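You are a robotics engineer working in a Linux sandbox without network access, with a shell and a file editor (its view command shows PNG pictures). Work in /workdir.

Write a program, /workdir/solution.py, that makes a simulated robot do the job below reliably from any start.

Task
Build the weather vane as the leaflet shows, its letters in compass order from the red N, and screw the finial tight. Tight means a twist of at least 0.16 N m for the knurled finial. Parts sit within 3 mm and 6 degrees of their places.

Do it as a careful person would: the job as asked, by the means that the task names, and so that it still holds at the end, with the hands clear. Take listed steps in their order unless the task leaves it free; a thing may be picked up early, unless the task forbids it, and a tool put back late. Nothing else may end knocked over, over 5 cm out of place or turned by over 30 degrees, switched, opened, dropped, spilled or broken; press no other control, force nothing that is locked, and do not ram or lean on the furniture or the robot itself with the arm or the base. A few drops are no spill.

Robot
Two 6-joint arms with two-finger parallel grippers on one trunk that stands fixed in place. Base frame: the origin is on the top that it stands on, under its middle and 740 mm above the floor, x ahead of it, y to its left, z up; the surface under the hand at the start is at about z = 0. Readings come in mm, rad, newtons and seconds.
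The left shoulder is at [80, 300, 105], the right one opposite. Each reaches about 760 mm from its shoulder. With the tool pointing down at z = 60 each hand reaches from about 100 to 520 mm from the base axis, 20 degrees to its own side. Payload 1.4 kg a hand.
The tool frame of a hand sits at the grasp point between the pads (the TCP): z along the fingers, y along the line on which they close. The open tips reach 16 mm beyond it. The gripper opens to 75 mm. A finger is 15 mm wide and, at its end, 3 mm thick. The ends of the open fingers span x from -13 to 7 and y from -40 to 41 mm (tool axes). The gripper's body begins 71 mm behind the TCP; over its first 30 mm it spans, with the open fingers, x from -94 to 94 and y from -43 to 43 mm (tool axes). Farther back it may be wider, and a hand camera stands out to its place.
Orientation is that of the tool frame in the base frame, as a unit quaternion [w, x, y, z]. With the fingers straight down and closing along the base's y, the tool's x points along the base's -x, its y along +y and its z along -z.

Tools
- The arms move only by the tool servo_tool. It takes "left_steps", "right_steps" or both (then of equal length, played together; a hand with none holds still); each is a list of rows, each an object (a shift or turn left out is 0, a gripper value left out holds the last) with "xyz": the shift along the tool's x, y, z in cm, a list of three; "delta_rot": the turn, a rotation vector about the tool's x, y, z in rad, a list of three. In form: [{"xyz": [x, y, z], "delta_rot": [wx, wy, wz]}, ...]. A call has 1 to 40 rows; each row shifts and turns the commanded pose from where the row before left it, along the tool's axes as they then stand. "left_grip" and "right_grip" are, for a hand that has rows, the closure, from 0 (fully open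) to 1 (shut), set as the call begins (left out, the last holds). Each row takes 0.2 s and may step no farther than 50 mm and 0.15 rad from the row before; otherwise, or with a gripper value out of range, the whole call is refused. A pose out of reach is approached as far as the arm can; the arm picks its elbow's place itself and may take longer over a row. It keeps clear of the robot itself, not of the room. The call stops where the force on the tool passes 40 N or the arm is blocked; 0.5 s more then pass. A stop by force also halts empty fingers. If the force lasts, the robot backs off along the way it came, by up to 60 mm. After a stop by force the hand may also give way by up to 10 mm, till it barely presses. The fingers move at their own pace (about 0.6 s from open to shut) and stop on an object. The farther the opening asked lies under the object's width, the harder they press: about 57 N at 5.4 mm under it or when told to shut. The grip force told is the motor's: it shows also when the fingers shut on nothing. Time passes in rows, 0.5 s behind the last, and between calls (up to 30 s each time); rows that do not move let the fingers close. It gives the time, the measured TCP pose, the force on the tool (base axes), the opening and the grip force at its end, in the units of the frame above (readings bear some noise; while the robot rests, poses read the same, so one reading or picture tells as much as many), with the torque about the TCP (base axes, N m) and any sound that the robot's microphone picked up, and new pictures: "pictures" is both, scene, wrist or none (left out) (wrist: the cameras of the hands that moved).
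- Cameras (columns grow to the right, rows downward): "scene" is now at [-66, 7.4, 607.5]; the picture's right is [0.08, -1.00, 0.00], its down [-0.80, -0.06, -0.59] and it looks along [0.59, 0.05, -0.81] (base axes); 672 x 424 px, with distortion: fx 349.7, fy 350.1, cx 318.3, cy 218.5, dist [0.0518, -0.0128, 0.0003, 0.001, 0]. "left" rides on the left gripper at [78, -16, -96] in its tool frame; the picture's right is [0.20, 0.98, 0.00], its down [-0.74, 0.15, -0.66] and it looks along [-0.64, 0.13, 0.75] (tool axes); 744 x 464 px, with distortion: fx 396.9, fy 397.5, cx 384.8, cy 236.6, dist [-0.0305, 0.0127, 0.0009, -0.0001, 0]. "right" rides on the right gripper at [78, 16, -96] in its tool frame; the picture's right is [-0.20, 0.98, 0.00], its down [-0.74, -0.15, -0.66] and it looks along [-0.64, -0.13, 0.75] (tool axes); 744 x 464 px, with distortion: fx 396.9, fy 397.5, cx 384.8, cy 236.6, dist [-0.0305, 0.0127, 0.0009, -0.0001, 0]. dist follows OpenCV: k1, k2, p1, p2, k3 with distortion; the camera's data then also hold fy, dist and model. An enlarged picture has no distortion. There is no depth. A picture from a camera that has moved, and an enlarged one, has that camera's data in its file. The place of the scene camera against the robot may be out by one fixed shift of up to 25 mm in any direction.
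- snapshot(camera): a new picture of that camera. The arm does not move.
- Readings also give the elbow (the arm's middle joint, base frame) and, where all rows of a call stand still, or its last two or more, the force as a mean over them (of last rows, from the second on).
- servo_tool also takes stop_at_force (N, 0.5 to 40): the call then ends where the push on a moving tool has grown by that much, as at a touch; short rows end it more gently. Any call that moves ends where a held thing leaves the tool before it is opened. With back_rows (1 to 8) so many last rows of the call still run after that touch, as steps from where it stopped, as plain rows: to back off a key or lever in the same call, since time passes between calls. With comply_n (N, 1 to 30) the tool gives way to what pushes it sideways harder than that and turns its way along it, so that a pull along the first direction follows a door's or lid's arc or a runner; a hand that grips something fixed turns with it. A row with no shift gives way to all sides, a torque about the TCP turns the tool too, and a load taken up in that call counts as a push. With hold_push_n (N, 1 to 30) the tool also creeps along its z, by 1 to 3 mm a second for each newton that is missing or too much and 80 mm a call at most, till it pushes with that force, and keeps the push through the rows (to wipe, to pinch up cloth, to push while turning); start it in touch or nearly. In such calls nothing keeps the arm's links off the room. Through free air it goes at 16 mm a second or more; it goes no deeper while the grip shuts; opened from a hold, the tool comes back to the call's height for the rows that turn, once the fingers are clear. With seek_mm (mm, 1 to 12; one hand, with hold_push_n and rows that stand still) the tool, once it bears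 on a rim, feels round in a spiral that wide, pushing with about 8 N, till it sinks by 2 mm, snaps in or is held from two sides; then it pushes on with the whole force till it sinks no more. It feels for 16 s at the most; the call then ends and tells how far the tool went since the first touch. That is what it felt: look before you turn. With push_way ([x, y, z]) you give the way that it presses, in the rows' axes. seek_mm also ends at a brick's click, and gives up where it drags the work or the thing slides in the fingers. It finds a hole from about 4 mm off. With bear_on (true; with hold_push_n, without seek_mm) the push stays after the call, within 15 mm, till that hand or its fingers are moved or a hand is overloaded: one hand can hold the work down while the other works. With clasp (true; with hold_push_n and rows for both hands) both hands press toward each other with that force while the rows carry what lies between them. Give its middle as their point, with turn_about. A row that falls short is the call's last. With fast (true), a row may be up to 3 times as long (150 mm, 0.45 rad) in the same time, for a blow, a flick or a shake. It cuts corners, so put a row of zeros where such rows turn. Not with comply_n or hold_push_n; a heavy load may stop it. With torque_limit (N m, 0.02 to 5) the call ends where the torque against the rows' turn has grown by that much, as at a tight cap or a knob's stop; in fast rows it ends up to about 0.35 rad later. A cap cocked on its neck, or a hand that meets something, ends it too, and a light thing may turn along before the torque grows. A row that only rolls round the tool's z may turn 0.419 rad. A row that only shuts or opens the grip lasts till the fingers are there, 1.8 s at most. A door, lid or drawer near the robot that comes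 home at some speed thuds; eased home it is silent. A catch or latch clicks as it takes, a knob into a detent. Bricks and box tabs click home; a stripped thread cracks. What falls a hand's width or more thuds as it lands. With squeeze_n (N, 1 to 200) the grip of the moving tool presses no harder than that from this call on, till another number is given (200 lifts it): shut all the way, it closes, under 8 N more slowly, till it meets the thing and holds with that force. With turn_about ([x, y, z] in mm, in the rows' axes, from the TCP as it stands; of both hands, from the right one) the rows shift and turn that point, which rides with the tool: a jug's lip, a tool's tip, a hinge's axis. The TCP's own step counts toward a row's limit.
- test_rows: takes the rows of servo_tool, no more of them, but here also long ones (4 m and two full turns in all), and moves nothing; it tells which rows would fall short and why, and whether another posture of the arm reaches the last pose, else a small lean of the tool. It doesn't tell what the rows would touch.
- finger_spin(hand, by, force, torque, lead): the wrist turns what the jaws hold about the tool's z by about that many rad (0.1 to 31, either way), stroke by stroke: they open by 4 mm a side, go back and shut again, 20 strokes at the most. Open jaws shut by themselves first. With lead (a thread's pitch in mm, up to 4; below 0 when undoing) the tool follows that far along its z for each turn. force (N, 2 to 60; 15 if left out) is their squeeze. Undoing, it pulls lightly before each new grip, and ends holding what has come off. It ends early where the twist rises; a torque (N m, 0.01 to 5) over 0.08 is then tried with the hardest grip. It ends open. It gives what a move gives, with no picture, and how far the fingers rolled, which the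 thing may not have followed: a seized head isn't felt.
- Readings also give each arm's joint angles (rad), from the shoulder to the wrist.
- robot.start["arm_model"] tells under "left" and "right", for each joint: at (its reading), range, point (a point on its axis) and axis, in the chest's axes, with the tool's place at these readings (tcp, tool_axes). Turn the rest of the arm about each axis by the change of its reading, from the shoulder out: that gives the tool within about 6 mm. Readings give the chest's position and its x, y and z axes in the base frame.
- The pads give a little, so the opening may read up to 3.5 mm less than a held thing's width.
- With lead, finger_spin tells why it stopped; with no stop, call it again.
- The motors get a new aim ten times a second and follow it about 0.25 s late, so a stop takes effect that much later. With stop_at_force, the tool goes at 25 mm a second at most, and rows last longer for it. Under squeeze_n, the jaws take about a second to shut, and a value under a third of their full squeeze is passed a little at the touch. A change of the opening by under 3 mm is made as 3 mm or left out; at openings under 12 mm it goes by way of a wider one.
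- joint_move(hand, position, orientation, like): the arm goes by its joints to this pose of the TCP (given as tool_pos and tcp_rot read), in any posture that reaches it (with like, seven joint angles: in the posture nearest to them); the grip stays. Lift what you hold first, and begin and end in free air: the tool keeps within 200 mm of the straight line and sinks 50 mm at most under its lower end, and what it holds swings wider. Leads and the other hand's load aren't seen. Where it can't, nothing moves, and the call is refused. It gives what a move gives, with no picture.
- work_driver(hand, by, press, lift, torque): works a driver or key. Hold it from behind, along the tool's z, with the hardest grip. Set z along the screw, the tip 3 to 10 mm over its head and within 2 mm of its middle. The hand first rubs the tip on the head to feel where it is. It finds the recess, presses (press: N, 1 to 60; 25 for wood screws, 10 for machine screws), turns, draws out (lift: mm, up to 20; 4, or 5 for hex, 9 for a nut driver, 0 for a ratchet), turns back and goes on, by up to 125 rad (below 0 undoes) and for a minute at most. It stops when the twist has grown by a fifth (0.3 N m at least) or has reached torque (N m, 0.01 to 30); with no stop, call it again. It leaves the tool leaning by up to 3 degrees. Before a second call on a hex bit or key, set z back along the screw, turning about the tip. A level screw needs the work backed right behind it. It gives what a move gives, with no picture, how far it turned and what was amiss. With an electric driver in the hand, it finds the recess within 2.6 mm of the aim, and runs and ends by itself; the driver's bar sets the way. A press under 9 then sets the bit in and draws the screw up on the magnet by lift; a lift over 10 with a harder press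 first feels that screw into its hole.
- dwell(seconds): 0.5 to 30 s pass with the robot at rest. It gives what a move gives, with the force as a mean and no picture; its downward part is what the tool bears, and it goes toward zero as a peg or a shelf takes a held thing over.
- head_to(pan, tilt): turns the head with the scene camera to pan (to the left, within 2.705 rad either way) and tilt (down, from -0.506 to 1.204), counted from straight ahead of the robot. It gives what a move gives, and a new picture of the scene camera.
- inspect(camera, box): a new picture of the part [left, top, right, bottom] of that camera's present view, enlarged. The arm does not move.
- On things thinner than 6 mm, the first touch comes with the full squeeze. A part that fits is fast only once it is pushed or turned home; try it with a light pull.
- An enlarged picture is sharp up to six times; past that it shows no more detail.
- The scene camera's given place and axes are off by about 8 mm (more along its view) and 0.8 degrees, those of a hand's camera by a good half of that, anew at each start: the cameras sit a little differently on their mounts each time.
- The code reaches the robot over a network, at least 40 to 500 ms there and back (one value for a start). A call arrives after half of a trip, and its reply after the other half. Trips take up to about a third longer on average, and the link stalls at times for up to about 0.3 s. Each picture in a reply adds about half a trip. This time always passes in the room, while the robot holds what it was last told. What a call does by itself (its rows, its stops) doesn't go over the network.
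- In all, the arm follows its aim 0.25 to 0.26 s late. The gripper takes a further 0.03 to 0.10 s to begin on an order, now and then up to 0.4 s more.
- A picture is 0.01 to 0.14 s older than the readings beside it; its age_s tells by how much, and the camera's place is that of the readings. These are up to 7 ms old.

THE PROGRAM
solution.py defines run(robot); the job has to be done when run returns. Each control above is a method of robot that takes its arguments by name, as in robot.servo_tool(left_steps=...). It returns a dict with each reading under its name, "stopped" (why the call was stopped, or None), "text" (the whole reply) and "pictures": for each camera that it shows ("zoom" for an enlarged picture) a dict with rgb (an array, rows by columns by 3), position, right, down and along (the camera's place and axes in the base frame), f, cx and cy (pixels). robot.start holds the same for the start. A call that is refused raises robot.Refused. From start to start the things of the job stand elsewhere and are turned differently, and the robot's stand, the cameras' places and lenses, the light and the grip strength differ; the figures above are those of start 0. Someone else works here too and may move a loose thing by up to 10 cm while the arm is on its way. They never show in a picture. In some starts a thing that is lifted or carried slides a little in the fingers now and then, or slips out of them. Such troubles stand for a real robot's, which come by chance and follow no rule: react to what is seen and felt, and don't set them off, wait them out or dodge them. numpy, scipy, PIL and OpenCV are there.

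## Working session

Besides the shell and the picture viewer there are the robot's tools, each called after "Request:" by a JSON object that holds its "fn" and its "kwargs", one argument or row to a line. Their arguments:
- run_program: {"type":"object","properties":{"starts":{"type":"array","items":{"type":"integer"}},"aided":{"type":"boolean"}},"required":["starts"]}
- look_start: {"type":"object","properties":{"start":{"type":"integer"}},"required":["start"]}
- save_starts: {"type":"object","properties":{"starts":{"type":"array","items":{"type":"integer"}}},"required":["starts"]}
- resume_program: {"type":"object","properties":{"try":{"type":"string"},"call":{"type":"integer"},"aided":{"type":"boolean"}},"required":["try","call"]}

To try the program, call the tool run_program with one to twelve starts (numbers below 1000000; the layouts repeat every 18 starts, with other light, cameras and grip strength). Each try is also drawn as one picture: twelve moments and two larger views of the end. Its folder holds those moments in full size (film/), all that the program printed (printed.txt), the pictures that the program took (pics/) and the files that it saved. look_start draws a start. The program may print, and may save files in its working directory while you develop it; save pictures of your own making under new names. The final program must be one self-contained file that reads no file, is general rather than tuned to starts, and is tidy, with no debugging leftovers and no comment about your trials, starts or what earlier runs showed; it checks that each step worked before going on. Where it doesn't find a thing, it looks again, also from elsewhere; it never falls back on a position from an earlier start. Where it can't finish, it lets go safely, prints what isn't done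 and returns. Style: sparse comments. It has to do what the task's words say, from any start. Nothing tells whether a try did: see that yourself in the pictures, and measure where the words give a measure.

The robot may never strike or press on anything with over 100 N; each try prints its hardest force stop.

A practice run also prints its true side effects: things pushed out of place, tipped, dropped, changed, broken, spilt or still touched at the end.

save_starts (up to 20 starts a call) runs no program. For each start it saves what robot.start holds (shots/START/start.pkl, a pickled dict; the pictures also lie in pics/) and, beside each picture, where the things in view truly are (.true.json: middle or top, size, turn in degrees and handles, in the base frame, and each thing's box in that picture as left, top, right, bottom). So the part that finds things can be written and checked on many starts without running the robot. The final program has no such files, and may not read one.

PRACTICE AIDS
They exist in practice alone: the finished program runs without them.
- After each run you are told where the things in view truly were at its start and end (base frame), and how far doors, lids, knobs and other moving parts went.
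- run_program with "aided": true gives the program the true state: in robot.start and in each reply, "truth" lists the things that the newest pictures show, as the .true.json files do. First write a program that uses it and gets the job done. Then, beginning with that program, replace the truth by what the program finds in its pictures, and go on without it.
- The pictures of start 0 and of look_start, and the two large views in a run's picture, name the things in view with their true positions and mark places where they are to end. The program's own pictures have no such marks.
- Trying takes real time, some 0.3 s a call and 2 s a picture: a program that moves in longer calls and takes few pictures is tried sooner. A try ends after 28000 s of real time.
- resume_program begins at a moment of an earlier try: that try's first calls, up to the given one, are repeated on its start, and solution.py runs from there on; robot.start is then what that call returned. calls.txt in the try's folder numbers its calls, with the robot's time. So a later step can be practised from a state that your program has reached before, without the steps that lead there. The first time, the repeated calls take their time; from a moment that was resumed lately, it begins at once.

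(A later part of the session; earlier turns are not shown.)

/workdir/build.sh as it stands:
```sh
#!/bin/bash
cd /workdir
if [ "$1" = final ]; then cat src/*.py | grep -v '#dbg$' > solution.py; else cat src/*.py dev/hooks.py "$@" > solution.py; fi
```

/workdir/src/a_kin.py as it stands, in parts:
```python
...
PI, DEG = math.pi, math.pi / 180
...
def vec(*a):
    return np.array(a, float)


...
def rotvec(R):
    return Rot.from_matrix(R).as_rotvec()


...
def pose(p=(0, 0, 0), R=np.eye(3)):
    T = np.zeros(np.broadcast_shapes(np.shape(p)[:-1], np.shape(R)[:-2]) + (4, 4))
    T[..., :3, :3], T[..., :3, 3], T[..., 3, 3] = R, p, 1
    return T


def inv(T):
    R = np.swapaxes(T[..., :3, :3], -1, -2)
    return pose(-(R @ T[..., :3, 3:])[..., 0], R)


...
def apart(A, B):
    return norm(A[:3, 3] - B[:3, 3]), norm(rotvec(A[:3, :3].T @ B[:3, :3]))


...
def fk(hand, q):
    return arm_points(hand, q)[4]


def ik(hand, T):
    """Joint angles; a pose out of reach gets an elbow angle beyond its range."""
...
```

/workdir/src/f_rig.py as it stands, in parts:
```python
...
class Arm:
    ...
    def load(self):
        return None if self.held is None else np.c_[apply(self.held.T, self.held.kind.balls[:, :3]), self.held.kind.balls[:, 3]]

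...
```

```bash
cd /workdir && for k in 55 43 70 69; do echo "== $k"; grep -E " (stroke|STOP|STROKES) " runs/034_start$k/log.txt | sed 's/stopped in row \([0-9]*\) .*measured one \[[^]]*\] \[[^]]*\]/row \1/' | tail -14 | cut -c1-150; done; sed -n 33,34p runs/034_start65/calls.txt; ls runs/034_start65 | head -20
```

```text
== 55
2342s c1338 i557 stroke 15 (0.04 0.07 0.1) (-6.7 0.9 -1.1) [-3.41 13.6 -21.6 14.7 -3.9 4.67] None
2359s c1342 i557 stroke 15 (0.04 0.09 0.13) (-6.7 1.4 0.1) [-4.69 15.5 -23.1 16.3 -9.61 0.19] None
2375s c1346 i557 stroke 15 (0.07 0.08 0.11) (-6.7 0.7 0.1) [-1.67 7.61 -11.1 6.82 -3.49 2.53] None
2402s c1354 i558 stroke 15 (0.07 0.06 0.11) (-6.4 0.7 -0.4) [-4.64 15.9 -23.1 17.5 -8.47 3.57] None
2419s c1358 i558 stroke 15 (0.07 -0.1 0.11) (-6.3 1.3 0.7) [-3.91 9.76 -9.59 7.15 -9.18 -2.9] None
2435s c1362 i558 stroke 15 (0.04 0 0.13) (-6.4 1.9 0.6) [-4.52 13.7 -15.7 12.8 -9.52 0.4] None
2455s c1366 i558 stroke 15 (0 0.04 0.1) (-6.4 1 0.1) [-2.61 3.22 4.26 -5.91 -5.02 -2.54] None
2483s c1374 i559 stroke 36 (0.1 0.01 0.12) (-7.2 0.1 -0.7) [-2.94 6.9 -4.52 4.93 -12.2 -5.91] None
2512s c1382 i560 STOP row 38 (0.05 0.04 -0.15) 
2527s c1391 i561 stroke 36 (0.12 0.02 0.55) (0.1 -3.3 7.2) [9.77 -10.4 24.5 -11.8 34 41.4] None
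2543s c1399 i562 stroke 36 (0.25 -0.04 0.59) (-0.2 -4.5 5) [10.6 -8.26 19.8 -6.43 37.6 43.9] None
2557s c1407 i563 stroke 36 (0.12 0.06 0.54) (-0.2 -4.8 4.2) [7.75 -11 21.3 -2.91 33.2 44.7] None
2571s c1415 i564 stroke 36 (0.07 0.12 0.52) (0.7 -4.4 6.2) [6.86 -14.1 28.2 -6.81 32.1 41.4] None
2587s c1423 i565 stroke 36 (0.1 0.09 0.48) (0.9 -4.8 4.7) [6.22 -14 28.1 -6.76 31.5 43] None
== 43
2145s c1242 i573 stroke 15 (-0.01 0.07 0.1) (-2.9 -4.7 -0.9) [3.76 18.1 -16.2 15.2 27.2 28.1] None
2163s c1246 i573 stroke 15 (-0.06 0.05 0.09) (-3 -4.3 0) [5.56 17.1 -13.2 14.5 28.2 31.1] None
2180s c1250 i573 stroke 15 (-0.04 0.06 0.1) (-2.5 -4.2 0.2) [1.47 16.2 -12.5 12 20.6 24.9] None
2202s c1258 i574 stroke 15 (-0.08 0.1 0.11) (-1.9 -4.2 0.1) [4.58 21.5 -23.3 21.3 28.2 31.1] None
2221s c1262 i574 stroke 15 (-0.03 0.12 0.13) (-0.5 -3.6 0.2) [3.07 9.52 -4.19 2.99 23.4 24.4] None
2241s c1266 i574 stroke 15 (-0.03 0.1 0.1) (-1.7 -5.7 -0.7) [2.78 13 -10.6 13.8 21.2 28.1] None
2255s c1270 i574 stroke 15 (0 0.04 0.09) (-2 -4.3 0.7) [4.89 5.99 0.44 3.03 20.7 23.1] None
2277s c1278 i575 stroke 15 (0 0.03 0.09) (-2.4 -5.1 0) [3.88 10.1 -5.92 8.76 20.8 27.4] None
2295s c1282 i575 stroke 15 (0.06 0.03 0.07) (-1.7 -5.4 0.3) [5.54 9.18 -2.78 7.05 24.2 26.1] None
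2323s c1290 i576 stroke 36 (0.09 -0.02 0.26) (-2.8 -5.4 -1.1) [6.46 12.2 -6.39 11.4 27.5 29.7] None
2336s c1298 i577 STOP row 5 (0.08 0 0.1) 
2347s c1307 i578 STOP row 5 (0 0.04 0) 
2359s c1316 i579 STOP row 6 (0.03 0.1 -0.07) 
2371s c1325 i580 STOP row 8 (0.02 0.12 0.09) 
== 70
2580s c1414 i561 stroke 15 (0.08 0.06 0.12) (1.4 -6.1 -3.2) [12.5 7.05 17.5 -7.64 15.4 16.3] None
2594s c1418 i561 stroke 15 (0.1 0 0.1) (0.6 -5.6 0.1) [16.1 7.37 15.4 -3.77 24.9 21.7] None
2609s c1422 i561 stroke 15 (0.08 -0.02 0.11) (0.9 -6.4 -0.9) [16.6 4.96 15.6 -3.39 21.3 15.1] None
2625s c1429 i562 stroke 15 (0.1 0.02 0.11) (0.8 -6.7 0.3) [15.1 3.6 19.5 -7.06 20.9 18.8] None
2637s c1433 i562 stroke 15 (0.1 0.01 0.1) (1.1 -5.6 -2.9) [14.1 4.59 20.4 -5.29 18.1 21] None
2651s c1437 i562 stroke 15 (0.08 0.03 0.09) (1.8 -6.3 -0.6) [13 6.93 16.2 -1.63 16.4 20.3] None
2667s c1441 i562 stroke 15 (0.09 0.02 0.09) (1.6 -5.1 -0.4) [15.5 5.53 16 1.36 17.5 16.3] None
2690s c1448 i563 stroke 36 (0.14 0.02 0.1) (2 -5.9 -1.2) [15.3 -1.46 28.8 -11.6 17.3 9.16] None
2710s c1455 i564 stroke 36 (0.02 0.07 0.14) (1.7 -4.6 1.2) [16.2 2 21.1 -2.16 19 14.9] None
2732s c1462 i565 stroke 36 (-0.04 -0.1 0.12) (0.8 -4 0.9) [15.2 6.5 13.9 4.54 19 23.8] None
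2748s c1469 i566 STOP row 16 (0.01 0.06 -0.17) 
2761s c1477 i567 STOP row 7 (-0.15 0.19 0.05) 
2773s c1485 i568 STOP row 10 (-0.07 0.08 0.05) 
2787s c1493 i569 STOP row 11 (-0.15 0.21 0.02) 
== 69
3057s c1834 i732 stroke 15 (-0.02 -0.05 0.09) (-7.4 -5.7 0.1) [5.39 18.5 -14 24.8 35.9 30.8] None
3069s c1838 i732 stroke 15 (-0.06 0.04 0.11) (-7.3 -5.4 0) [5.66 21.7 -22.5 33.3 38.1 31.1] None
3081s c1842 i732 stroke 15 (-0.04 0.04 0.12) (-6.8 -6.3 0.4) [4.43 23 -24.6 28.4 40.2 30] None
3096s c1850 i733 stroke 15 (-0.07 0.06 0.14) (-6.9 -4.6 -0.2) [5.01 14.2 -8.67 18.2 36.4 27.5] None
3108s c1854 i733 stroke 15 (0.03 -0.01 0.13) (-5.9 -4.4 0.7) [6.04 0.03 20.5 -6.75 38.4 19.6] None
3120s c1858 i733 stroke 15 (-0.06 0.15 0.1) (-6.3 -5.4 0.6) [6.05 16.6 -15 24.3 39.4 29.6] None
3133s c1862 i733 stroke 15 (-0.04 0.04 0.11) (-7.9 -6.1 -0.8) [7.18 17.1 -10.4 18.7 42.8 26.9] None
3155s c1870 i734 stroke 36 (0.04 0.12 0.13) (-7.4 -6.3 0.3) [6.31 25.3 -25.2 33 41.6 31.9] None
3179s c1878 i735 stroke 36 (0.07 -0.01 0.41) (-6.3 -6.6 -0.2) [9.62 15.1 -13.4 36.9 51.6 43.6] None
3204s c1886 i736 stroke 36 (-0.06 0.03 0.36) (-5.1 -5.4 0.2) [11.5 23.6 -29.4 48.9 51.4 47.1] None
3221s c1894 i737 STOP row 20 (0.01 -0.1 -0.23) 
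3234s c1903 i738 STOP row 8 (0.02 -0.04 0.06) 
3245s c1912 i739 STOP row 9 (0.06 -0.01 0.07) 
3255s c1921 i740 STOP row 7 (0.01 0 0.08) 
33 70.7 s servo_tool
34 71.8 s joint_move
calls.txt
ck1005.pkl
ck1008.pkl
ck1025.pkl
ck1045.pkl
ck1071.pkl
ck1074.pkl
ck1088.pkl
ck1104.pkl
ck1119.pkl
ck1184.pkl
ck1225.pkl
ck1236.pkl
ck128.pkl
ck1288.pkl
ck1349.pkl
ck1396.pkl
ck1415.pkl
ck1417.pkl
ck1469.pkl
```

```bash
cd /workdir && grep -B3 "too far from its" runs/034_start65/log.txt | cut -c1-330; cat > solution.py <<'EOF'
def run(robot):
    print(robot.start['text'])
    print({k:v for k,v in robot.start.items() if k not in ('pictures','text','arm_model')})
EOF
```

```text
229s c113 i55 measure ((long s (0.19/32 0.91/118 0.91/123)) (foot (0.88/142 0.23/54 0.63/108))) ([0.86 1.71 0.06 0.37] [-0.18 -0.65 -0.17 0.23] [0.09 -0 0 0] [-0.04 0.08 0.12 0.99])
229s c113 i56 measure ((long s (0.21/31 0.91/118 0.95/123)) (foot (0.87/142 0.24/54 0.64/108))) ([0.43 1.17 0.05 1.82] [-0.4 -1.41 0.07 0.32] [0.11 -0 0 0] [-0.01 0.08 0.09 0.93])
230s c113 i57 measure ((long s (1.00/36 0.89/119 0.55/124)) (foot (0.86/153 0.78/66 0.60/108))) ([-3.69 -15.3 -1.62 1.8] [0.28 -3.04 0.55 1] [0.59 0.03 0 0] [-0.29 0.08 0.53 1.17])
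230s c113 i58 TROUBLE the left hand seems too far from its readings
--
1279s c724 i346 pick miss [0.78 0.48 -0.62]
1282s c726 i346 width 14.4 [-0.14 -0.9 0.46]
1287s c729 i346 measure ((three- (0.93/200 0.95/171))) ([-0.67 -1.06 -1.44 0.44] [0.1 0.08 0.27 0.67])
1287s c729 i347 TROUBLE the right hand seems too far from its readings
--
1890s c1008 i453 CHECKPOINT 1008
1895s c1008 i453 PLAN wind cup right peg 15.8 41.6 0 -135
1901s c1010 i453 locate left 0.51 11 7 [18.7 0.93]
1901s c1010 i454 TROUBLE the left hand seems too far from its readings
--
2230s c1163 i498 measure ((wind c (0.85/142 0.90/211 0.75/210)) (three- (0.83/263 0.74/53 0.89/245)) (foot (0.96/142 0.00/0 0.95/58)) (long s (0.90/12 0.00/0 0.96/100))) ([0.2 0.05 -0.07 0.3] [0.24 -0.42 0.05 0.03] [-0.14 0.36 0.21 0.93] [0.11 -0.1 0 0] [0.25 0.01 -0.35 0.38])
2230s c1163 i499 off [-0.42 0.02 -16.4] [0.15 0.29 0.4]
2237s c1167 i499 measure ((wind c (0.83/126 0.90/202 0.81/197)) (three- (0.85/275 0.70/55 0.88/242)) (foot (0.96/138 0.00/0 0.95/60)) (long s (0.88/14 0.00/0 0.99/100))) ([0.72 0.13 -0.04 0.19] [0.21 -0.2 0.26 0.16] [-0.18 0.39 0.01 1.03] [0.12 0 0 0] [0.08 0.03 -0.09 0.14])
2237s c1167 i500 TROUBLE the right hand seems too far from its readings
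--
2314s c1204 i508 measure ((wind c (0.82/154 0.89/236 0.82/247)) (three- (0.86/199 0.93/48 0.84/243)) (foot (0.84/171 0.00/0 1.00/64)) (long s (0.00/0 0.00/0 1.00/55))) ([-1.26 0.59 -0.93 0.26] [-0.53 0.53 -0.53 0.12] [0.22 0.04 0.02 1.11] [-0.08 -0.04 0 0] [-0.1 -0.01 0.05 0.31])
2314s c1204 i509 off [0.83 1.02 3.37] [0.45 -0.36 0.19]
2320s c1208 i509 measure ((wind c (0.89/157 0.89/237 0.83/239)) (three- (0.85/181 0.92/46 0.88/243)) (foot (0.87/167 0.00/0 1.00/68)) (long s (0.00/0 0.00/0 0.97/59))) ([1.13 -0.82 0.57 0.24] [-0.39 -0.71 0.61 0.29] [0.22 0.02 -0.05 1.04] [0.1 0.01 0 0] [-0 0 -0.06 0.14])
2320s c1208 i510 TROUBLE the right hand seems too far from its readings
```

Request:
{"fn": "resume_program", "kwargs": {
  "try": "034_start65",
  "call": 33
}}

```text
start 65: the program ran to its end; ended at 71 s after 0 calls; force stops 0; side effects: none; picture: runs/035_start65/film.png
truly, at the start (base frame, mm): weather vane foot middle [354.0, 37.0, 126.0], turned -95.0 degrees; long sleeve middle [115.0, -74.0, 25.0], turned -60.0 degrees; four-way hub middle [393.0, 170.0, 11.0], turned -56.0 degrees; north letter middle [390.0, 318.0, 44.0], turned 83.0 degrees; east letter middle [263.0, 333.0, 44.0], turned 83.0 degrees; south letter middle [454.0, 310.0, 44.0], turned 83.0 degrees; west letter middle [327.0, 325.0, 44.0], turned 83.0 degrees; long sleeve middle [367.0, 432.0, 25.0], turned -153.0 degrees; three-way hub middle [249.0, 180.0, 11.0], turned 12.0 degrees; wind cup middle [392.0, -327.0, 9.0], turned 158.0 degrees; wind cup middle [468.0, -86.0, 9.0], turned -151.0 degrees; wind cup middle [579.0, -168.0, 9.0], turned 83.0 degrees; brass sleeve middle [460.0, -32.0, 20.0], turned 51.0 degrees; copper fish pointer middle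 [309.0, -103.0, 16.0], turned -19.0 degrees; knurled finial middle [535.0, -18.0, 14.0], turned -72.0 degrees; letter rack middle [356.0, 302.0, 16.0], turned 83.0 degrees
truly, at the end (base frame, mm): weather vane foot middle [354.0, 37.0, 126.0], turned -95.0 degrees; long sleeve middle [115.0, -74.0, 25.0], turned -60.0 degrees; four-way hub middle [393.0, 170.0, 11.0], turned -56.0 degrees; north letter middle [390.0, 318.0, 44.0], turned 83.0 degrees; east letter middle [263.0, 333.0, 44.0], turned 83.0 degrees; south letter middle [454.0, 310.0, 44.0], turned 83.0 degrees; west letter middle [327.0, 325.0, 44.0], turned 83.0 degrees; long sleeve middle [367.0, 432.0, 25.0], turned -153.0 degrees; three-way hub middle [249.0, 180.0, 11.0], turned 12.0 degrees; wind cup middle [392.0, -327.0, 9.0], turned 158.0 degrees; wind cup middle [468.0, -86.0, 9.0], turned -151.0 degrees; wind cup middle [579.0, -168.0, 9.0], turned 83.0 degrees; brass sleeve middle [460.0, -32.0, 20.0], turned 51.0 degrees; copper fish pointer middle [309.0, -103.0, 16.0], turned -19.0 degrees; knurled finial middle [535.0, -18.0, 14.0], turned -72.0 degrees; letter rack middle [356.0, 302.0, 16.0], turned 83.0 degrees
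time_s: 70.7
left_tool_pos: [263.3, 150.6, 227.1]
left_tcp_rot: [0.151, 0.602, 0.752, -0.222]
left_ft_force: [-2.3, 1.9, -3.6]
left_wrist_torque: [0.04, -0.11, -0.01]
left_gripper_width: 74.7
left_grip_force: 0.1
left_joint angles: [0.429, -0.099, 0.0, 1.52, 1.517, 1.065, -0.867]
left_elbow: [54.1, 303.0, 368.0]
left hand out of reach, approached as far as the arm can: row 5 (row 5: joint 4 at its end (1 is at the shoulder); short by 11.0 mm and 0.035 rad)
right_tool_pos: [-7.9, -640.9, 275.3]
right_tcp_rot: [0.164, 0.737, 0.62, -0.212]
right_ft_force: [0.6, 1.6, -2.2]
right_wrist_torque: [0.0, 0.03, 0.01]
right_gripper_width: 74.5
right_grip_force: 0.0
right_joint angles: [-1.758, 0.11, 0.0, 1.131, 1.358, 1.585, -0.021]
right_elbow: [51.2, -347.8, 366.9]
left joints allow a turn about the tool's z of: [1.222, -2.618]
chest position: [0.0, -0.2, 105.0]
chest axes: [[1.0, 0.0, 0.0], [0.0, 1.0, 0.0], [0.0, 0.0, 1.0]]
head pan, tilt: [0.002, 0.901]
{'stopped': None, 'time_s': 70.7, 'left_tool_pos': [263.3, 150.6, 227.1], 'left_tcp_rot': [0.151, 0.602, 0.752, -0.222], 'left_ft_force': [-2.3, 1.9, -3.6], 'left_wrist_torque': [0.04, -0.11, -0.01], 'left_gripper_width': 74.7, 'left_grip_force': 0.1, 'left_joint angles': [0.429, -0.099, 0.0, 1.52, 1.517, 1.065, -0.867], 'left_elbow': [54.1, 303.0, 368.0], 'left hand out of reach, approached as far as the arm can': 'row 5 (row 5: joint 4 at its end (1 is at the shoulder); short by 11.0 mm and 0.035 rad)', 'right_tool_pos': [-7.9, -640.9, 275.3], 'right_tcp_rot': [0.164, 0.737, 0.62, -0.212], 'right_ft_force': [0.6, 1.6, -2.2], 'right_wrist_torque': [0.0, 0.03, 0.01], 'right_gripper_width': 74.5, 'right_grip_force': 0.0, 'right_joint angles': [-1.758, 0.11, 0.0, 1.131, 1.358, 1.585, -0.021], 'right_elbow': [51.2, -347.8, 366.9], "left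 joints allow a turn about the tool's z of": [1.222, -2.618], 'chest position': [0.0, -0.2, 105.0], 'chest axes': [[1.0, 0.0, 0.0], [0.0, 1.0, 0.0], [0.0, 0.0, 1.0]], 'head pan, tilt': [0.002, 0.901]}
```

```bash
cd /workdir && sed -n 80,176p src/a_kin.py; python3 - <<'EOF'
import pickle,glob
f=sorted(glob.glob('/workdir/shots/*/start.pkl'))[0]
s=pickle.load(open(f,'rb'))
for j in s['arm_model']['left']['joints'] if 'joints' in s['arm_model']['left'] else s['arm_model']['left'].items(): print(j)
EOF
sed -n '/^def find_path/,$p' src/d_hand.py
```

```text
    return np.asarray(P, float) @ np.swapaxes(T[:, :3, :3], 1, 2) + T[:, None, :3, 3]


def shifted(T, d):
    return pose(T[..., :3, 3] + d, T[..., :3, :3])


def backed(T, distance):
    return T @ pose((0, 0, -distance))


def turning(R, about):
    return pose(about - R @ about, R)


def tool_rot(azimuth, lean=0.0, roll=0.0):
    """Fingers down, swung out by lean toward azimuth, then rolled about their own axis."""
    return rz(azimuth) @ ry(PI - lean) @ rz(roll)


def heading(v):
    return np.arctan2(v[..., 1], v[..., 0])


def between(A, B, n):
    """n + 1 poses on the straight way from A to B."""
    t = np.linspace(0, 1, n + 1)[:, None]
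    R = A[:3, :3] @ Rot.from_rotvec(t * rotvec(A[:3, :3].T @ B[:3, :3])).as_matrix()
    return pose(A[:3, 3] + t * (B[:3, 3] - A[:3, 3]), R)


def apart(A, B):
    return norm(A[:3, 3] - B[:3, 3]), norm(rotvec(A[:3, :3].T @ B[:3, :3]))


def offset(A, B):
    """The shift and the turn that lead from A to B."""
    return np.concatenate([(B - A)[..., :3, 3], rotvec(B[..., :3, :3] @ np.swapaxes(A[..., :3, :3], -1, -2))], -1)


def grid(*axes):
    return [a.ravel() for a in np.meshgrid(*axes, indexing='ij')]


# ---------------------------------------------------------------- arm kinematics

BASE = {hand: vec(60, 300 * s, 0) for hand, s in SIDE.items()}
SHOULDER_R, SHOULDER_Z = 20.0, 104.9
UPPER, FORE, FORE_BEND, WRIST = 264.05, 252.25, 0.2400, 73.9
TCP_IN_WRIST = vec(44.0, 0.0, 166.35)
Q_LOW = vec(-2.583, -1.536, FORE_BEND + 0.2, -1.536, -1.536, -2.059)
Q_HIGH = vec(2.583, 2.059, 3.054, 1.536, 1.536, 2.059)


def arm_points(hand, q):
    """Shoulder, elbow, wrist pitch joint, the wrist's pose before its yaw and roll, and the tool's pose."""
    q0, q1, q2, q3, q4, q5 = np.moveaxis(q, -1, 0)
    A = rz(q0)
    s = BASE[hand] + A @ vec(SHOULDER_R, 0, SHOULDER_Z)
    e = s + (A @ ry(q1))[..., 2] * UPPER
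    w = e + (A @ ry(q1 + q2 - FORE_BEND))[..., 2] * FORE
    H = A @ ry(q1 + q2 + q3)
    c = w + H[..., 2] * WRIST
    R = H @ rx(q4) @ rz(q5)
    return s, e, w, pose(c, H), pose(c + R @ TCP_IN_WRIST, R)


def fk(hand, q):
    return arm_points(hand, q)[4]


def ik(hand, T):
    """Joint angles; a pose out of reach gets an elbow angle beyond its range."""
    R = T[..., :3, :3]
    c = T[..., :3, 3] - R @ TCP_IN_WRIST - BASE[hand]
    q0 = heading(c)
    M = rz(-q0) @ R
    pitch = wrap(np.arctan2(M[..., 0, 2], M[..., 2, 2]) - 2.6) + 2.6
    r = np.hypot(c[..., 0], c[..., 1]) - SHOULDER_R - WRIST * np.sin(pitch)
    z = c[..., 2] - SHOULDER_Z - WRIST * np.cos(pitch)
    b = np.arccos(np.clip((r * r + z * z - UPPER ** 2 - FORE ** 2) / (2 * UPPER * FORE), -1, 1))
    q1 = np.arctan2(r, z) - np.arctan2(FORE * np.sin(b), UPPER + FORE * np.cos(b))
    q2 = b + FORE_BEND
    q4 = -np.arcsin(np.clip(M[..., 1, 2], -1, 1))
    return np.stack([q0, q1, q2, pitch - q1 - q2, q4, np.arctan2(M[..., 1, 0], M[..., 1, 1])], -1)


def in_range(q):
    return np.clip(q, Q_LOW - 0.02, Q_HIGH + 0.02)


def joint_margin(q):
    """Angle to the nearest joint limit; near the wrist's lock and the base's axis it counts for less."""
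    margin = np.minimum(q - Q_LOW, Q_HIGH - q).min(-1)
    pitch = q[..., 1:4].sum(-1)
    out = SHOULDER_R + UPPER * np.sin(q[..., 1]) + FORE * np.sin(q[..., 1] + q[..., 2] - FORE_BEND) + WRIST * np.sin(pitch)
    return np.minimum(np.minimum(margin, 1.3 - abs(q[..., 4])), (out - 40) / 300)
('at', [0.00977, 0.44035, 0.0, 1.33308, 1.38003, 1.56032, 0.01239])
('range', [[-2.58309, 3.01942], [-1.53589, 2.05949], [0.0, 0.0], [0.03491, 3.05433], [-1.53589, 1.53589], [0.03491, 3.10669], [-2.05949, 2.05949]])
('point', [[60.0, 300.0, -40.9], [80.0, 299.8, 0.0], [80.0, 299.8, 0.0], [192.5, 298.7, 238.9], [444.6, 296.2, 248.3], [483.2, 295.8, 173.9], [443.3, 295.9, 139.0]])
('axis', [[0.0, 0.0, -1.0], [0.0099, 1.0, 0.0], [0.0, 0.0, 0.0], [0.0099, 1.0, 0.0], [0.0099, 1.0, 0.0], [0.9999, -0.0099, -0.0118], [0.0119, 0.0103, 0.9999]])
('slides', [False, False, False, False, False, False, False])
('tcp', [397.7, 294.4, 8.6])
('tool_axes', [[-0.9999, -0.0025, 0.0119], [-0.0026, 0.9999, -0.0102], [-0.0119, -0.0103, -0.9999]])
def find_path(hand, start, goal, obstacles, opening, load=None):
    """Postures from start to goal that keep well clear, leaving and entering narrow places straight; None if there are none."""
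    def gaps(Q):
        return obstacles.of_arm(hand, Q, opening, load)

    def way_out(q):
        T, best = fk(hand, q), (gaps(q[None])[0] + 3, q)
        for back, up in ((45, 0), (30, 30), (0, 45), (80, 0), (55, 55), (0, 90)):
            Q = joint_line(q, ik(hand, shifted(backed(T, back), up * EZ)))
            gap = gaps(Q)
            if best[0] < 22 and joint_margin(Q[-1]) > 0.05 and gap.min() > gap[0] - 2 and gap[-1] > best[0]:
                best = gap[-1], Q[-1]
        return best[1]

    path = find_way(hand, way_out(start), way_out(goal), gaps) if norm(goal - start) > 0.25 else None
    return [start, *path, goal] if path else find_way(hand, start, goal, gaps)


def find_way(hand, start, goal, gaps):
    """Joins two postures, straight or by one or two waypoints."""
    ends = np.array([start, goal])
    end_gaps, end_places = gaps(ends), fk(hand, ends)[:, :3, 3]

    def free(a, b, margin):
        Q = joint_line(a, b)
        away = np.linalg.norm(fk(hand, Q)[:, None, :3, 3] - end_places, axis=2)
        need = np.minimum(margin, (end_gaps - 3 + 0.1 * away).min(1))
        return all((gaps(Q[k::4]) >= need[k::4]).all() for k in (2, 0, 1, 3))

    rng = np.random.default_rng(0)
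    for margin in (24, 14):
        if free(start, goal, margin):
            return [start, goal]
        t = rng.uniform(0, 1, (500, 1))
        via = start + t * (goal - start) + rng.normal(0, 1, (500, 6)) * rng.uniform(0.05, 0.6, (500, 1))
        via -= rng.uniform(0, 0.6, (500, 1)) * vec(0, 1, 0.3, -0.6, 0, 0)
        via = via[joint_margin(via) > 0.05]
        via = via[gaps(via) >= margin]
        via = via[np.argsort(sum(np.linalg.norm((via - q) * JOINT_LEVER, axis=1) for q in ends))]
        outward, inward = [], []
        for q in np.vstack([via[:40], via[40::4]]):
            first, last = free(start, q, margin), free(q, goal, margin)
            if first and last:
                return [start, q, goal]
            for a, b in ([(q, b) for b in inward[:5]] if first else [(a, q) for a in outward[:5]] if last else []):
                if free(a, b, margin):
                    return [start, a, b, goal]
            outward += [q] * first
            inward += [q] * last
    return None
```

```bash
cd /workdir && cat > /tmp/x.py <<'EOF'
def run(robot):
    r=robot.start; s=1
    def read(r):
        a=r['left_joint angles']; T=fk('left',vec(-s*a[0],a[1],a[3],a[4],-s*(a[5]-PI/2),-s*a[6]))
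        return ik('left',pose(r['left_tool_pos'],T[:3,:3]))
    q=vec(-0.43,-0.1,1.52,1.40,0.51,0.87)
    T=fk('left',q); x,y,z,w=Rot.from_matrix(T[:3,:3]).as_quat().tolist()
    r=robot.joint_move(hand='left',position=T[:3,3].tolist(),orientation=[w,x,y,z],like=list(map(float,r['left_joint angles'])))
    print(read(r))
    def rows(q,q2):
        T=fk('left',np.linspace(q,q2,21))
        return [{'xyz':(d[:3,3]/10).round(9).tolist(),'delta_rot':rotvec(d[:3,:3]).round(9).tolist()} for d in inv(T[:-1])@T[1:]]
    for j,vals in ((3,(1.50,1.52,1.53,1.54,1.55,1.56,1.58,1.6)),(5,(2.02,2.05,2.07,2.09,2.12))):
        for v in vals:
            q2=q.copy(); q2[j]=v
            print(j,v,robot.test_rows(left_steps=rows(q,q2))['text'][:260].replace('\n',' | '))
    for v in (1.52,1.536,1.556,1.58):
        q2=q.copy(); q2[3]=v
        r=robot.servo_tool(left_steps=rows(q,q2)); print(v,read(r).round(3),[ (k,x) for k,x in r.items() if 'reach' in k])
        r=robot.servo_tool(left_steps=rows(q2,q)); print('  back',read(r).round(3),[ (k,x) for k,x in r.items() if 'reach' in k])
EOF
cat src/a_kin.py /tmp/x.py > solution.py
```

```text
(no output)
```

Request:
{"fn": "resume_program", "kwargs": {
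  "try": "034_start65",
  "call": 33
}}

```text
start 65: the program ran to its end; ended at 116 s after 22 calls; force stops 0; side effects: none; picture: runs/036_start65/film.png
truly, at the start (base frame, mm): weather vane foot middle [354.0, 37.0, 126.0], turned -95.0 degrees; long sleeve middle [115.0, -74.0, 25.0], turned -60.0 degrees; four-way hub middle [393.0, 170.0, 11.0], turned -56.0 degrees; north letter middle [390.0, 318.0, 44.0], turned 83.0 degrees; east letter middle [263.0, 333.0, 44.0], turned 83.0 degrees; south letter middle [454.0, 310.0, 44.0], turned 83.0 degrees; west letter middle [327.0, 325.0, 44.0], turned 83.0 degrees; long sleeve middle [367.0, 432.0, 25.0], turned -153.0 degrees; three-way hub middle [249.0, 180.0, 11.0], turned 12.0 degrees; wind cup middle [392.0, -327.0, 9.0], turned 158.0 degrees; wind cup middle [468.0, -86.0, 9.0], turned -151.0 degrees; wind cup middle [579.0, -168.0, 9.0], turned 83.0 degrees; brass sleeve middle [460.0, -32.0, 20.0], turned 51.0 degrees; copper fish pointer middle [309.0, -103.0, 16.0], turned -19.0 degrees; knurled finial middle [535.0, -18.0, 14.0], turned -72.0 degrees; letter rack middle [356.0, 302.0, 16.0], turned 83.0 degrees
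truly, at the end (base frame, mm): weather vane foot middle [354.0, 37.0, 126.0], turned -95.0 degrees; long sleeve middle [115.0, -74.0, 25.0], turned -60.0 degrees; four-way hub middle [393.0, 170.0, 11.0], turned -56.0 degrees; north letter middle [390.0, 318.0, 44.0], turned 83.0 degrees; east letter middle [263.0, 333.0, 44.0], turned 83.0 degrees; south letter middle [454.0, 310.0, 44.0], turned 83.0 degrees; west letter middle [327.0, 325.0, 44.0], turned 83.0 degrees; long sleeve middle [367.0, 432.0, 25.0], turned -153.0 degrees; three-way hub middle [249.0, 180.0, 11.0], turned 12.0 degrees; wind cup middle [392.0, -327.0, 9.0], turned 158.0 degrees; wind cup middle [468.0, -86.0, 9.0], turned -151.0 degrees; wind cup middle [579.0, -168.0, 9.0], turned 83.0 degrees; brass sleeve middle [460.0, -32.0, 20.0], turned 51.0 degrees; copper fish pointer middle [309.0, -103.0, 16.0], turned -19.0 degrees; knurled finial middle [535.0, -18.0, 14.0], turned -72.0 degrees; letter rack middle [356.0, 302.0, 16.0], turned 83.0 degrees
[-0.4306655  -0.0987287   1.51852419  1.42830936  0.51131522  0.85117141]
3 1.5 every row is in reach
3 1.52 every row is in reach
3 1.53 every row is in reach
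3 1.54 every row is in reach
3 1.55 every row is in reach
3 1.56 every row is in reach
3 1.58 left hand would fall short: row 17 (row 17: joint 4 at its end (1 is at the shoulder); short by 3.0 mm and 0.017 rad; no clear posture reaches the last pose from here; it does with the tool turned by [0.227, -0.122, 0.052] rad about the base axes)
3 1.6 left hand would fall short: row 15, 17, 20 (row 15: joint 4 at its end (1 is at the shoulder); short by 3.0 mm and 0.017 rad; no clear posture reaches the last pose from here; it does with the tool turned by [0.07, -0.227, 0.122] rad about the base axes)
5 2.02 every row is in reach
5 2.05 every row is in reach
5 2.07 every row is in reach
5 2.09 every row is in reach
5 2.12 left hand would fall short: row 20 (row 20: joint 6 at its end (1 is at the shoulder); short by 2.0 mm and 0.052 rad; no clear posture reaches the last pose from here; it does with the tool turned by [0.244, -0.052, 0.052] rad about the base axes)
1.52 [-0.429 -0.099  1.519  1.509  0.506  0.861] []
  back [-0.427 -0.099  1.517  1.423  0.512  0.867] []
1.536 [-0.425 -0.101  1.52   1.517  0.505  0.87 ] []
  back [-0.429 -0.098  1.516  1.429  0.512  0.866] []
1.556 [-0.429 -0.098  1.517  1.524  0.505  0.873] [('left hand out of reach, approached as far as the arm can', 'row 19 (row 19: joint 4 at its end (1 is at the shoulder); short by 3.0 mm and 0.017 rad)')]
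  back [-0.43  -0.102  1.522  1.389  0.512  0.865] []
1.58 [-0.429 -0.108  1.543  1.519  0.505  0.866] []
  back [-0.431 -0.107  1.54   1.389  0.513  0.857] []
```

```bash
cd /workdir && ./build.sh && cat > /tmp/t.py <<'EOF'
exec(open('/workdir/solution.py').read())
import glob,re
np.set_printoptions(precision=1,suppress=True,linewidth=200)
for d in sorted(glob.glob('/workdir/runs/03[1-4]_*')):
    fs=sorted(glob.glob(d+'/ck*.pkl'),key=lambda f:int(re.findall(r'ck(\d+)',f)[0]))
    if not fs: continue
    out=[]
    for h in ('left','right'):
        A={}
        for f in fs:
            st=pickle.load(open(f,'rb'))
            for q,T in st['arms'][h].get('fixes',[]): A[tuple(q.round(4))]=np.divide(apart(fk(h,q),T),(1,DEG))
        A=np.array(list(A.values())); 
        if len(A): out.append(f"{h} n{len(A)} mm {np.percentile(A[:,0],[50,90,100])} deg {np.percentile(A[:,1],[50,90,100])} bias {st['arms'][h]['bias']/DEG}")
    print(d[-11:],*out,sep='\n   ')
EOF
python3 /tmp/t.py
```

```text
033_start47
   left n10 mm [18.5 25.5 27.7] deg [5.8 7.  7.2] bias [-0.5 -3.9  2.4 -4.8 -0.2 -1.4]
   right n18 mm [11.9 21.4 24.9] deg [5.2 5.7 5.9] bias [-1.7  2.2 -2.1  4.  -1.4  1.1]
033_start48
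   left n36 mm [3.4 7.3 9.8] deg [2.3 3.1 4.3] bias [-0.2 -0.5  0.2 -0.6 -1.3 -1.9]
   right n83 mm [ 9.3 14.5 20.2] deg [3.4 4.4 6.4] bias [ 0.6 -1.3  1.4 -2.6  1.5 -0.5]
033_start49
   left n36 mm [13.7 17.7 22.4] deg [4.3 5.5 9.5] bias [-0.1  2.1 -1.8  3.3 -2.6  0.2]
   right n44 mm [15.8 25.8 31. ] deg [5.5 6.3 7. ] bias [-2.1  1.9 -1.4  3.3 -3.2  1. ]
033_start50
   left n39 mm [ 5.1  7.  12.5] deg [1.4 2.3 2.9] bias [ 0.1  0.1  0.   0.9 -0.3 -0.7]
   right n34 mm [ 9.8 14.1 17.4] deg [3.2 4.1 4.4] bias [ 0.1 -1.5  0.8 -1.9  0.1 -1.4]
033_start51
   left n17 mm [13.1 33.  46.7] deg [ 3.3 10.7 15.3] bias [-3.  -2.2  2.5 -3.5 -2.7 -2.5]
   right n26 mm [ 4.7 44.2 79.4] deg [ 3.7  5.8 12.2] bias [-0.3  1.7 -0.8 -1.   2.5 -2.9]
033_start52
   left n28 mm [ 5.1  7.9 10.8] deg [3.5 4.3 4.6] bias [-0.9 -0.2 -0.  -0.5 -3.3 -0. ]
   right n48 mm [ 6.   9.8 15. ] deg [1.8 2.7 3.9] bias [-0.7 -0.3  0.3 -0.6 -1.9 -1. ]
034_start36
   left n34 mm [4.9 8.  9.4] deg [2.5 3.  3.4] bias [ 0.4  0.4 -0.3  1.   0.6 -1.3]
   right n39 mm [ 3.7  5.9 13.9] deg [2.1 3.2 4.6] bias [ 0.1 -0.4  0.2  0.   1.   2.1]
034_start43
   left n33 mm [ 9.9 13.8 17.9] deg [2.4 3.5 5.6] bias [-0.4 -1.   0.7 -1.7 -1.2 -1.6]
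   right n33 mm [3.8 8.6 9.8] deg [1.5 2.1 2.5] bias [-0.2 -0.1 -0.3  0.1 -0.1 -1. ]
034_start55
   left n44 mm [12.  16.5 18.3] deg [3.3 5.8 7.6] bias [ 0.5  1.5 -0.8  2.2 -0.2  3.4]
   right n28 mm [ 4.9  8.  11.1] deg [2.9 3.5 4. ] bias [ 0.8 -0.5  0.2 -0.3  2.9 -0.2]
034_start65
   left n24 mm [14.3 25.7 27.8] deg [6.1 6.7 8.4] bias [-0.4 -4.3  2.5 -4.4 -0.2 -1.4]
   right n53 mm [15.  22.7 25.9] deg [5.2 6.1 6.6] bias [-1.2  2.1 -1.5  3.7 -1.3  1.2]
034_start69
   left n37 mm [10.4 14.5 17.4] deg [2.9 3.7 4.7] bias [-0.4 -2.   1.8 -2.7 -0.7 -0.9]
   right n60 mm [ 4.6  7.8 12.2] deg [3.4 4.1 9.3] bias [ 0.7 -0.  -0.1 -0.3  2.4 -1.9]
034_start70
   left n24 mm [ 4.3  7.8 12.7] deg [3.6 4.3 4.5] bias [-1.2 -0.1 -0.  -0.4 -3.4 -0.2]
   right n67 mm [ 5.4  9.  14.1] deg [1.9 2.9 3.5] bias [-0.4 -0.7  0.9 -1.3 -1.5 -0.6]
```

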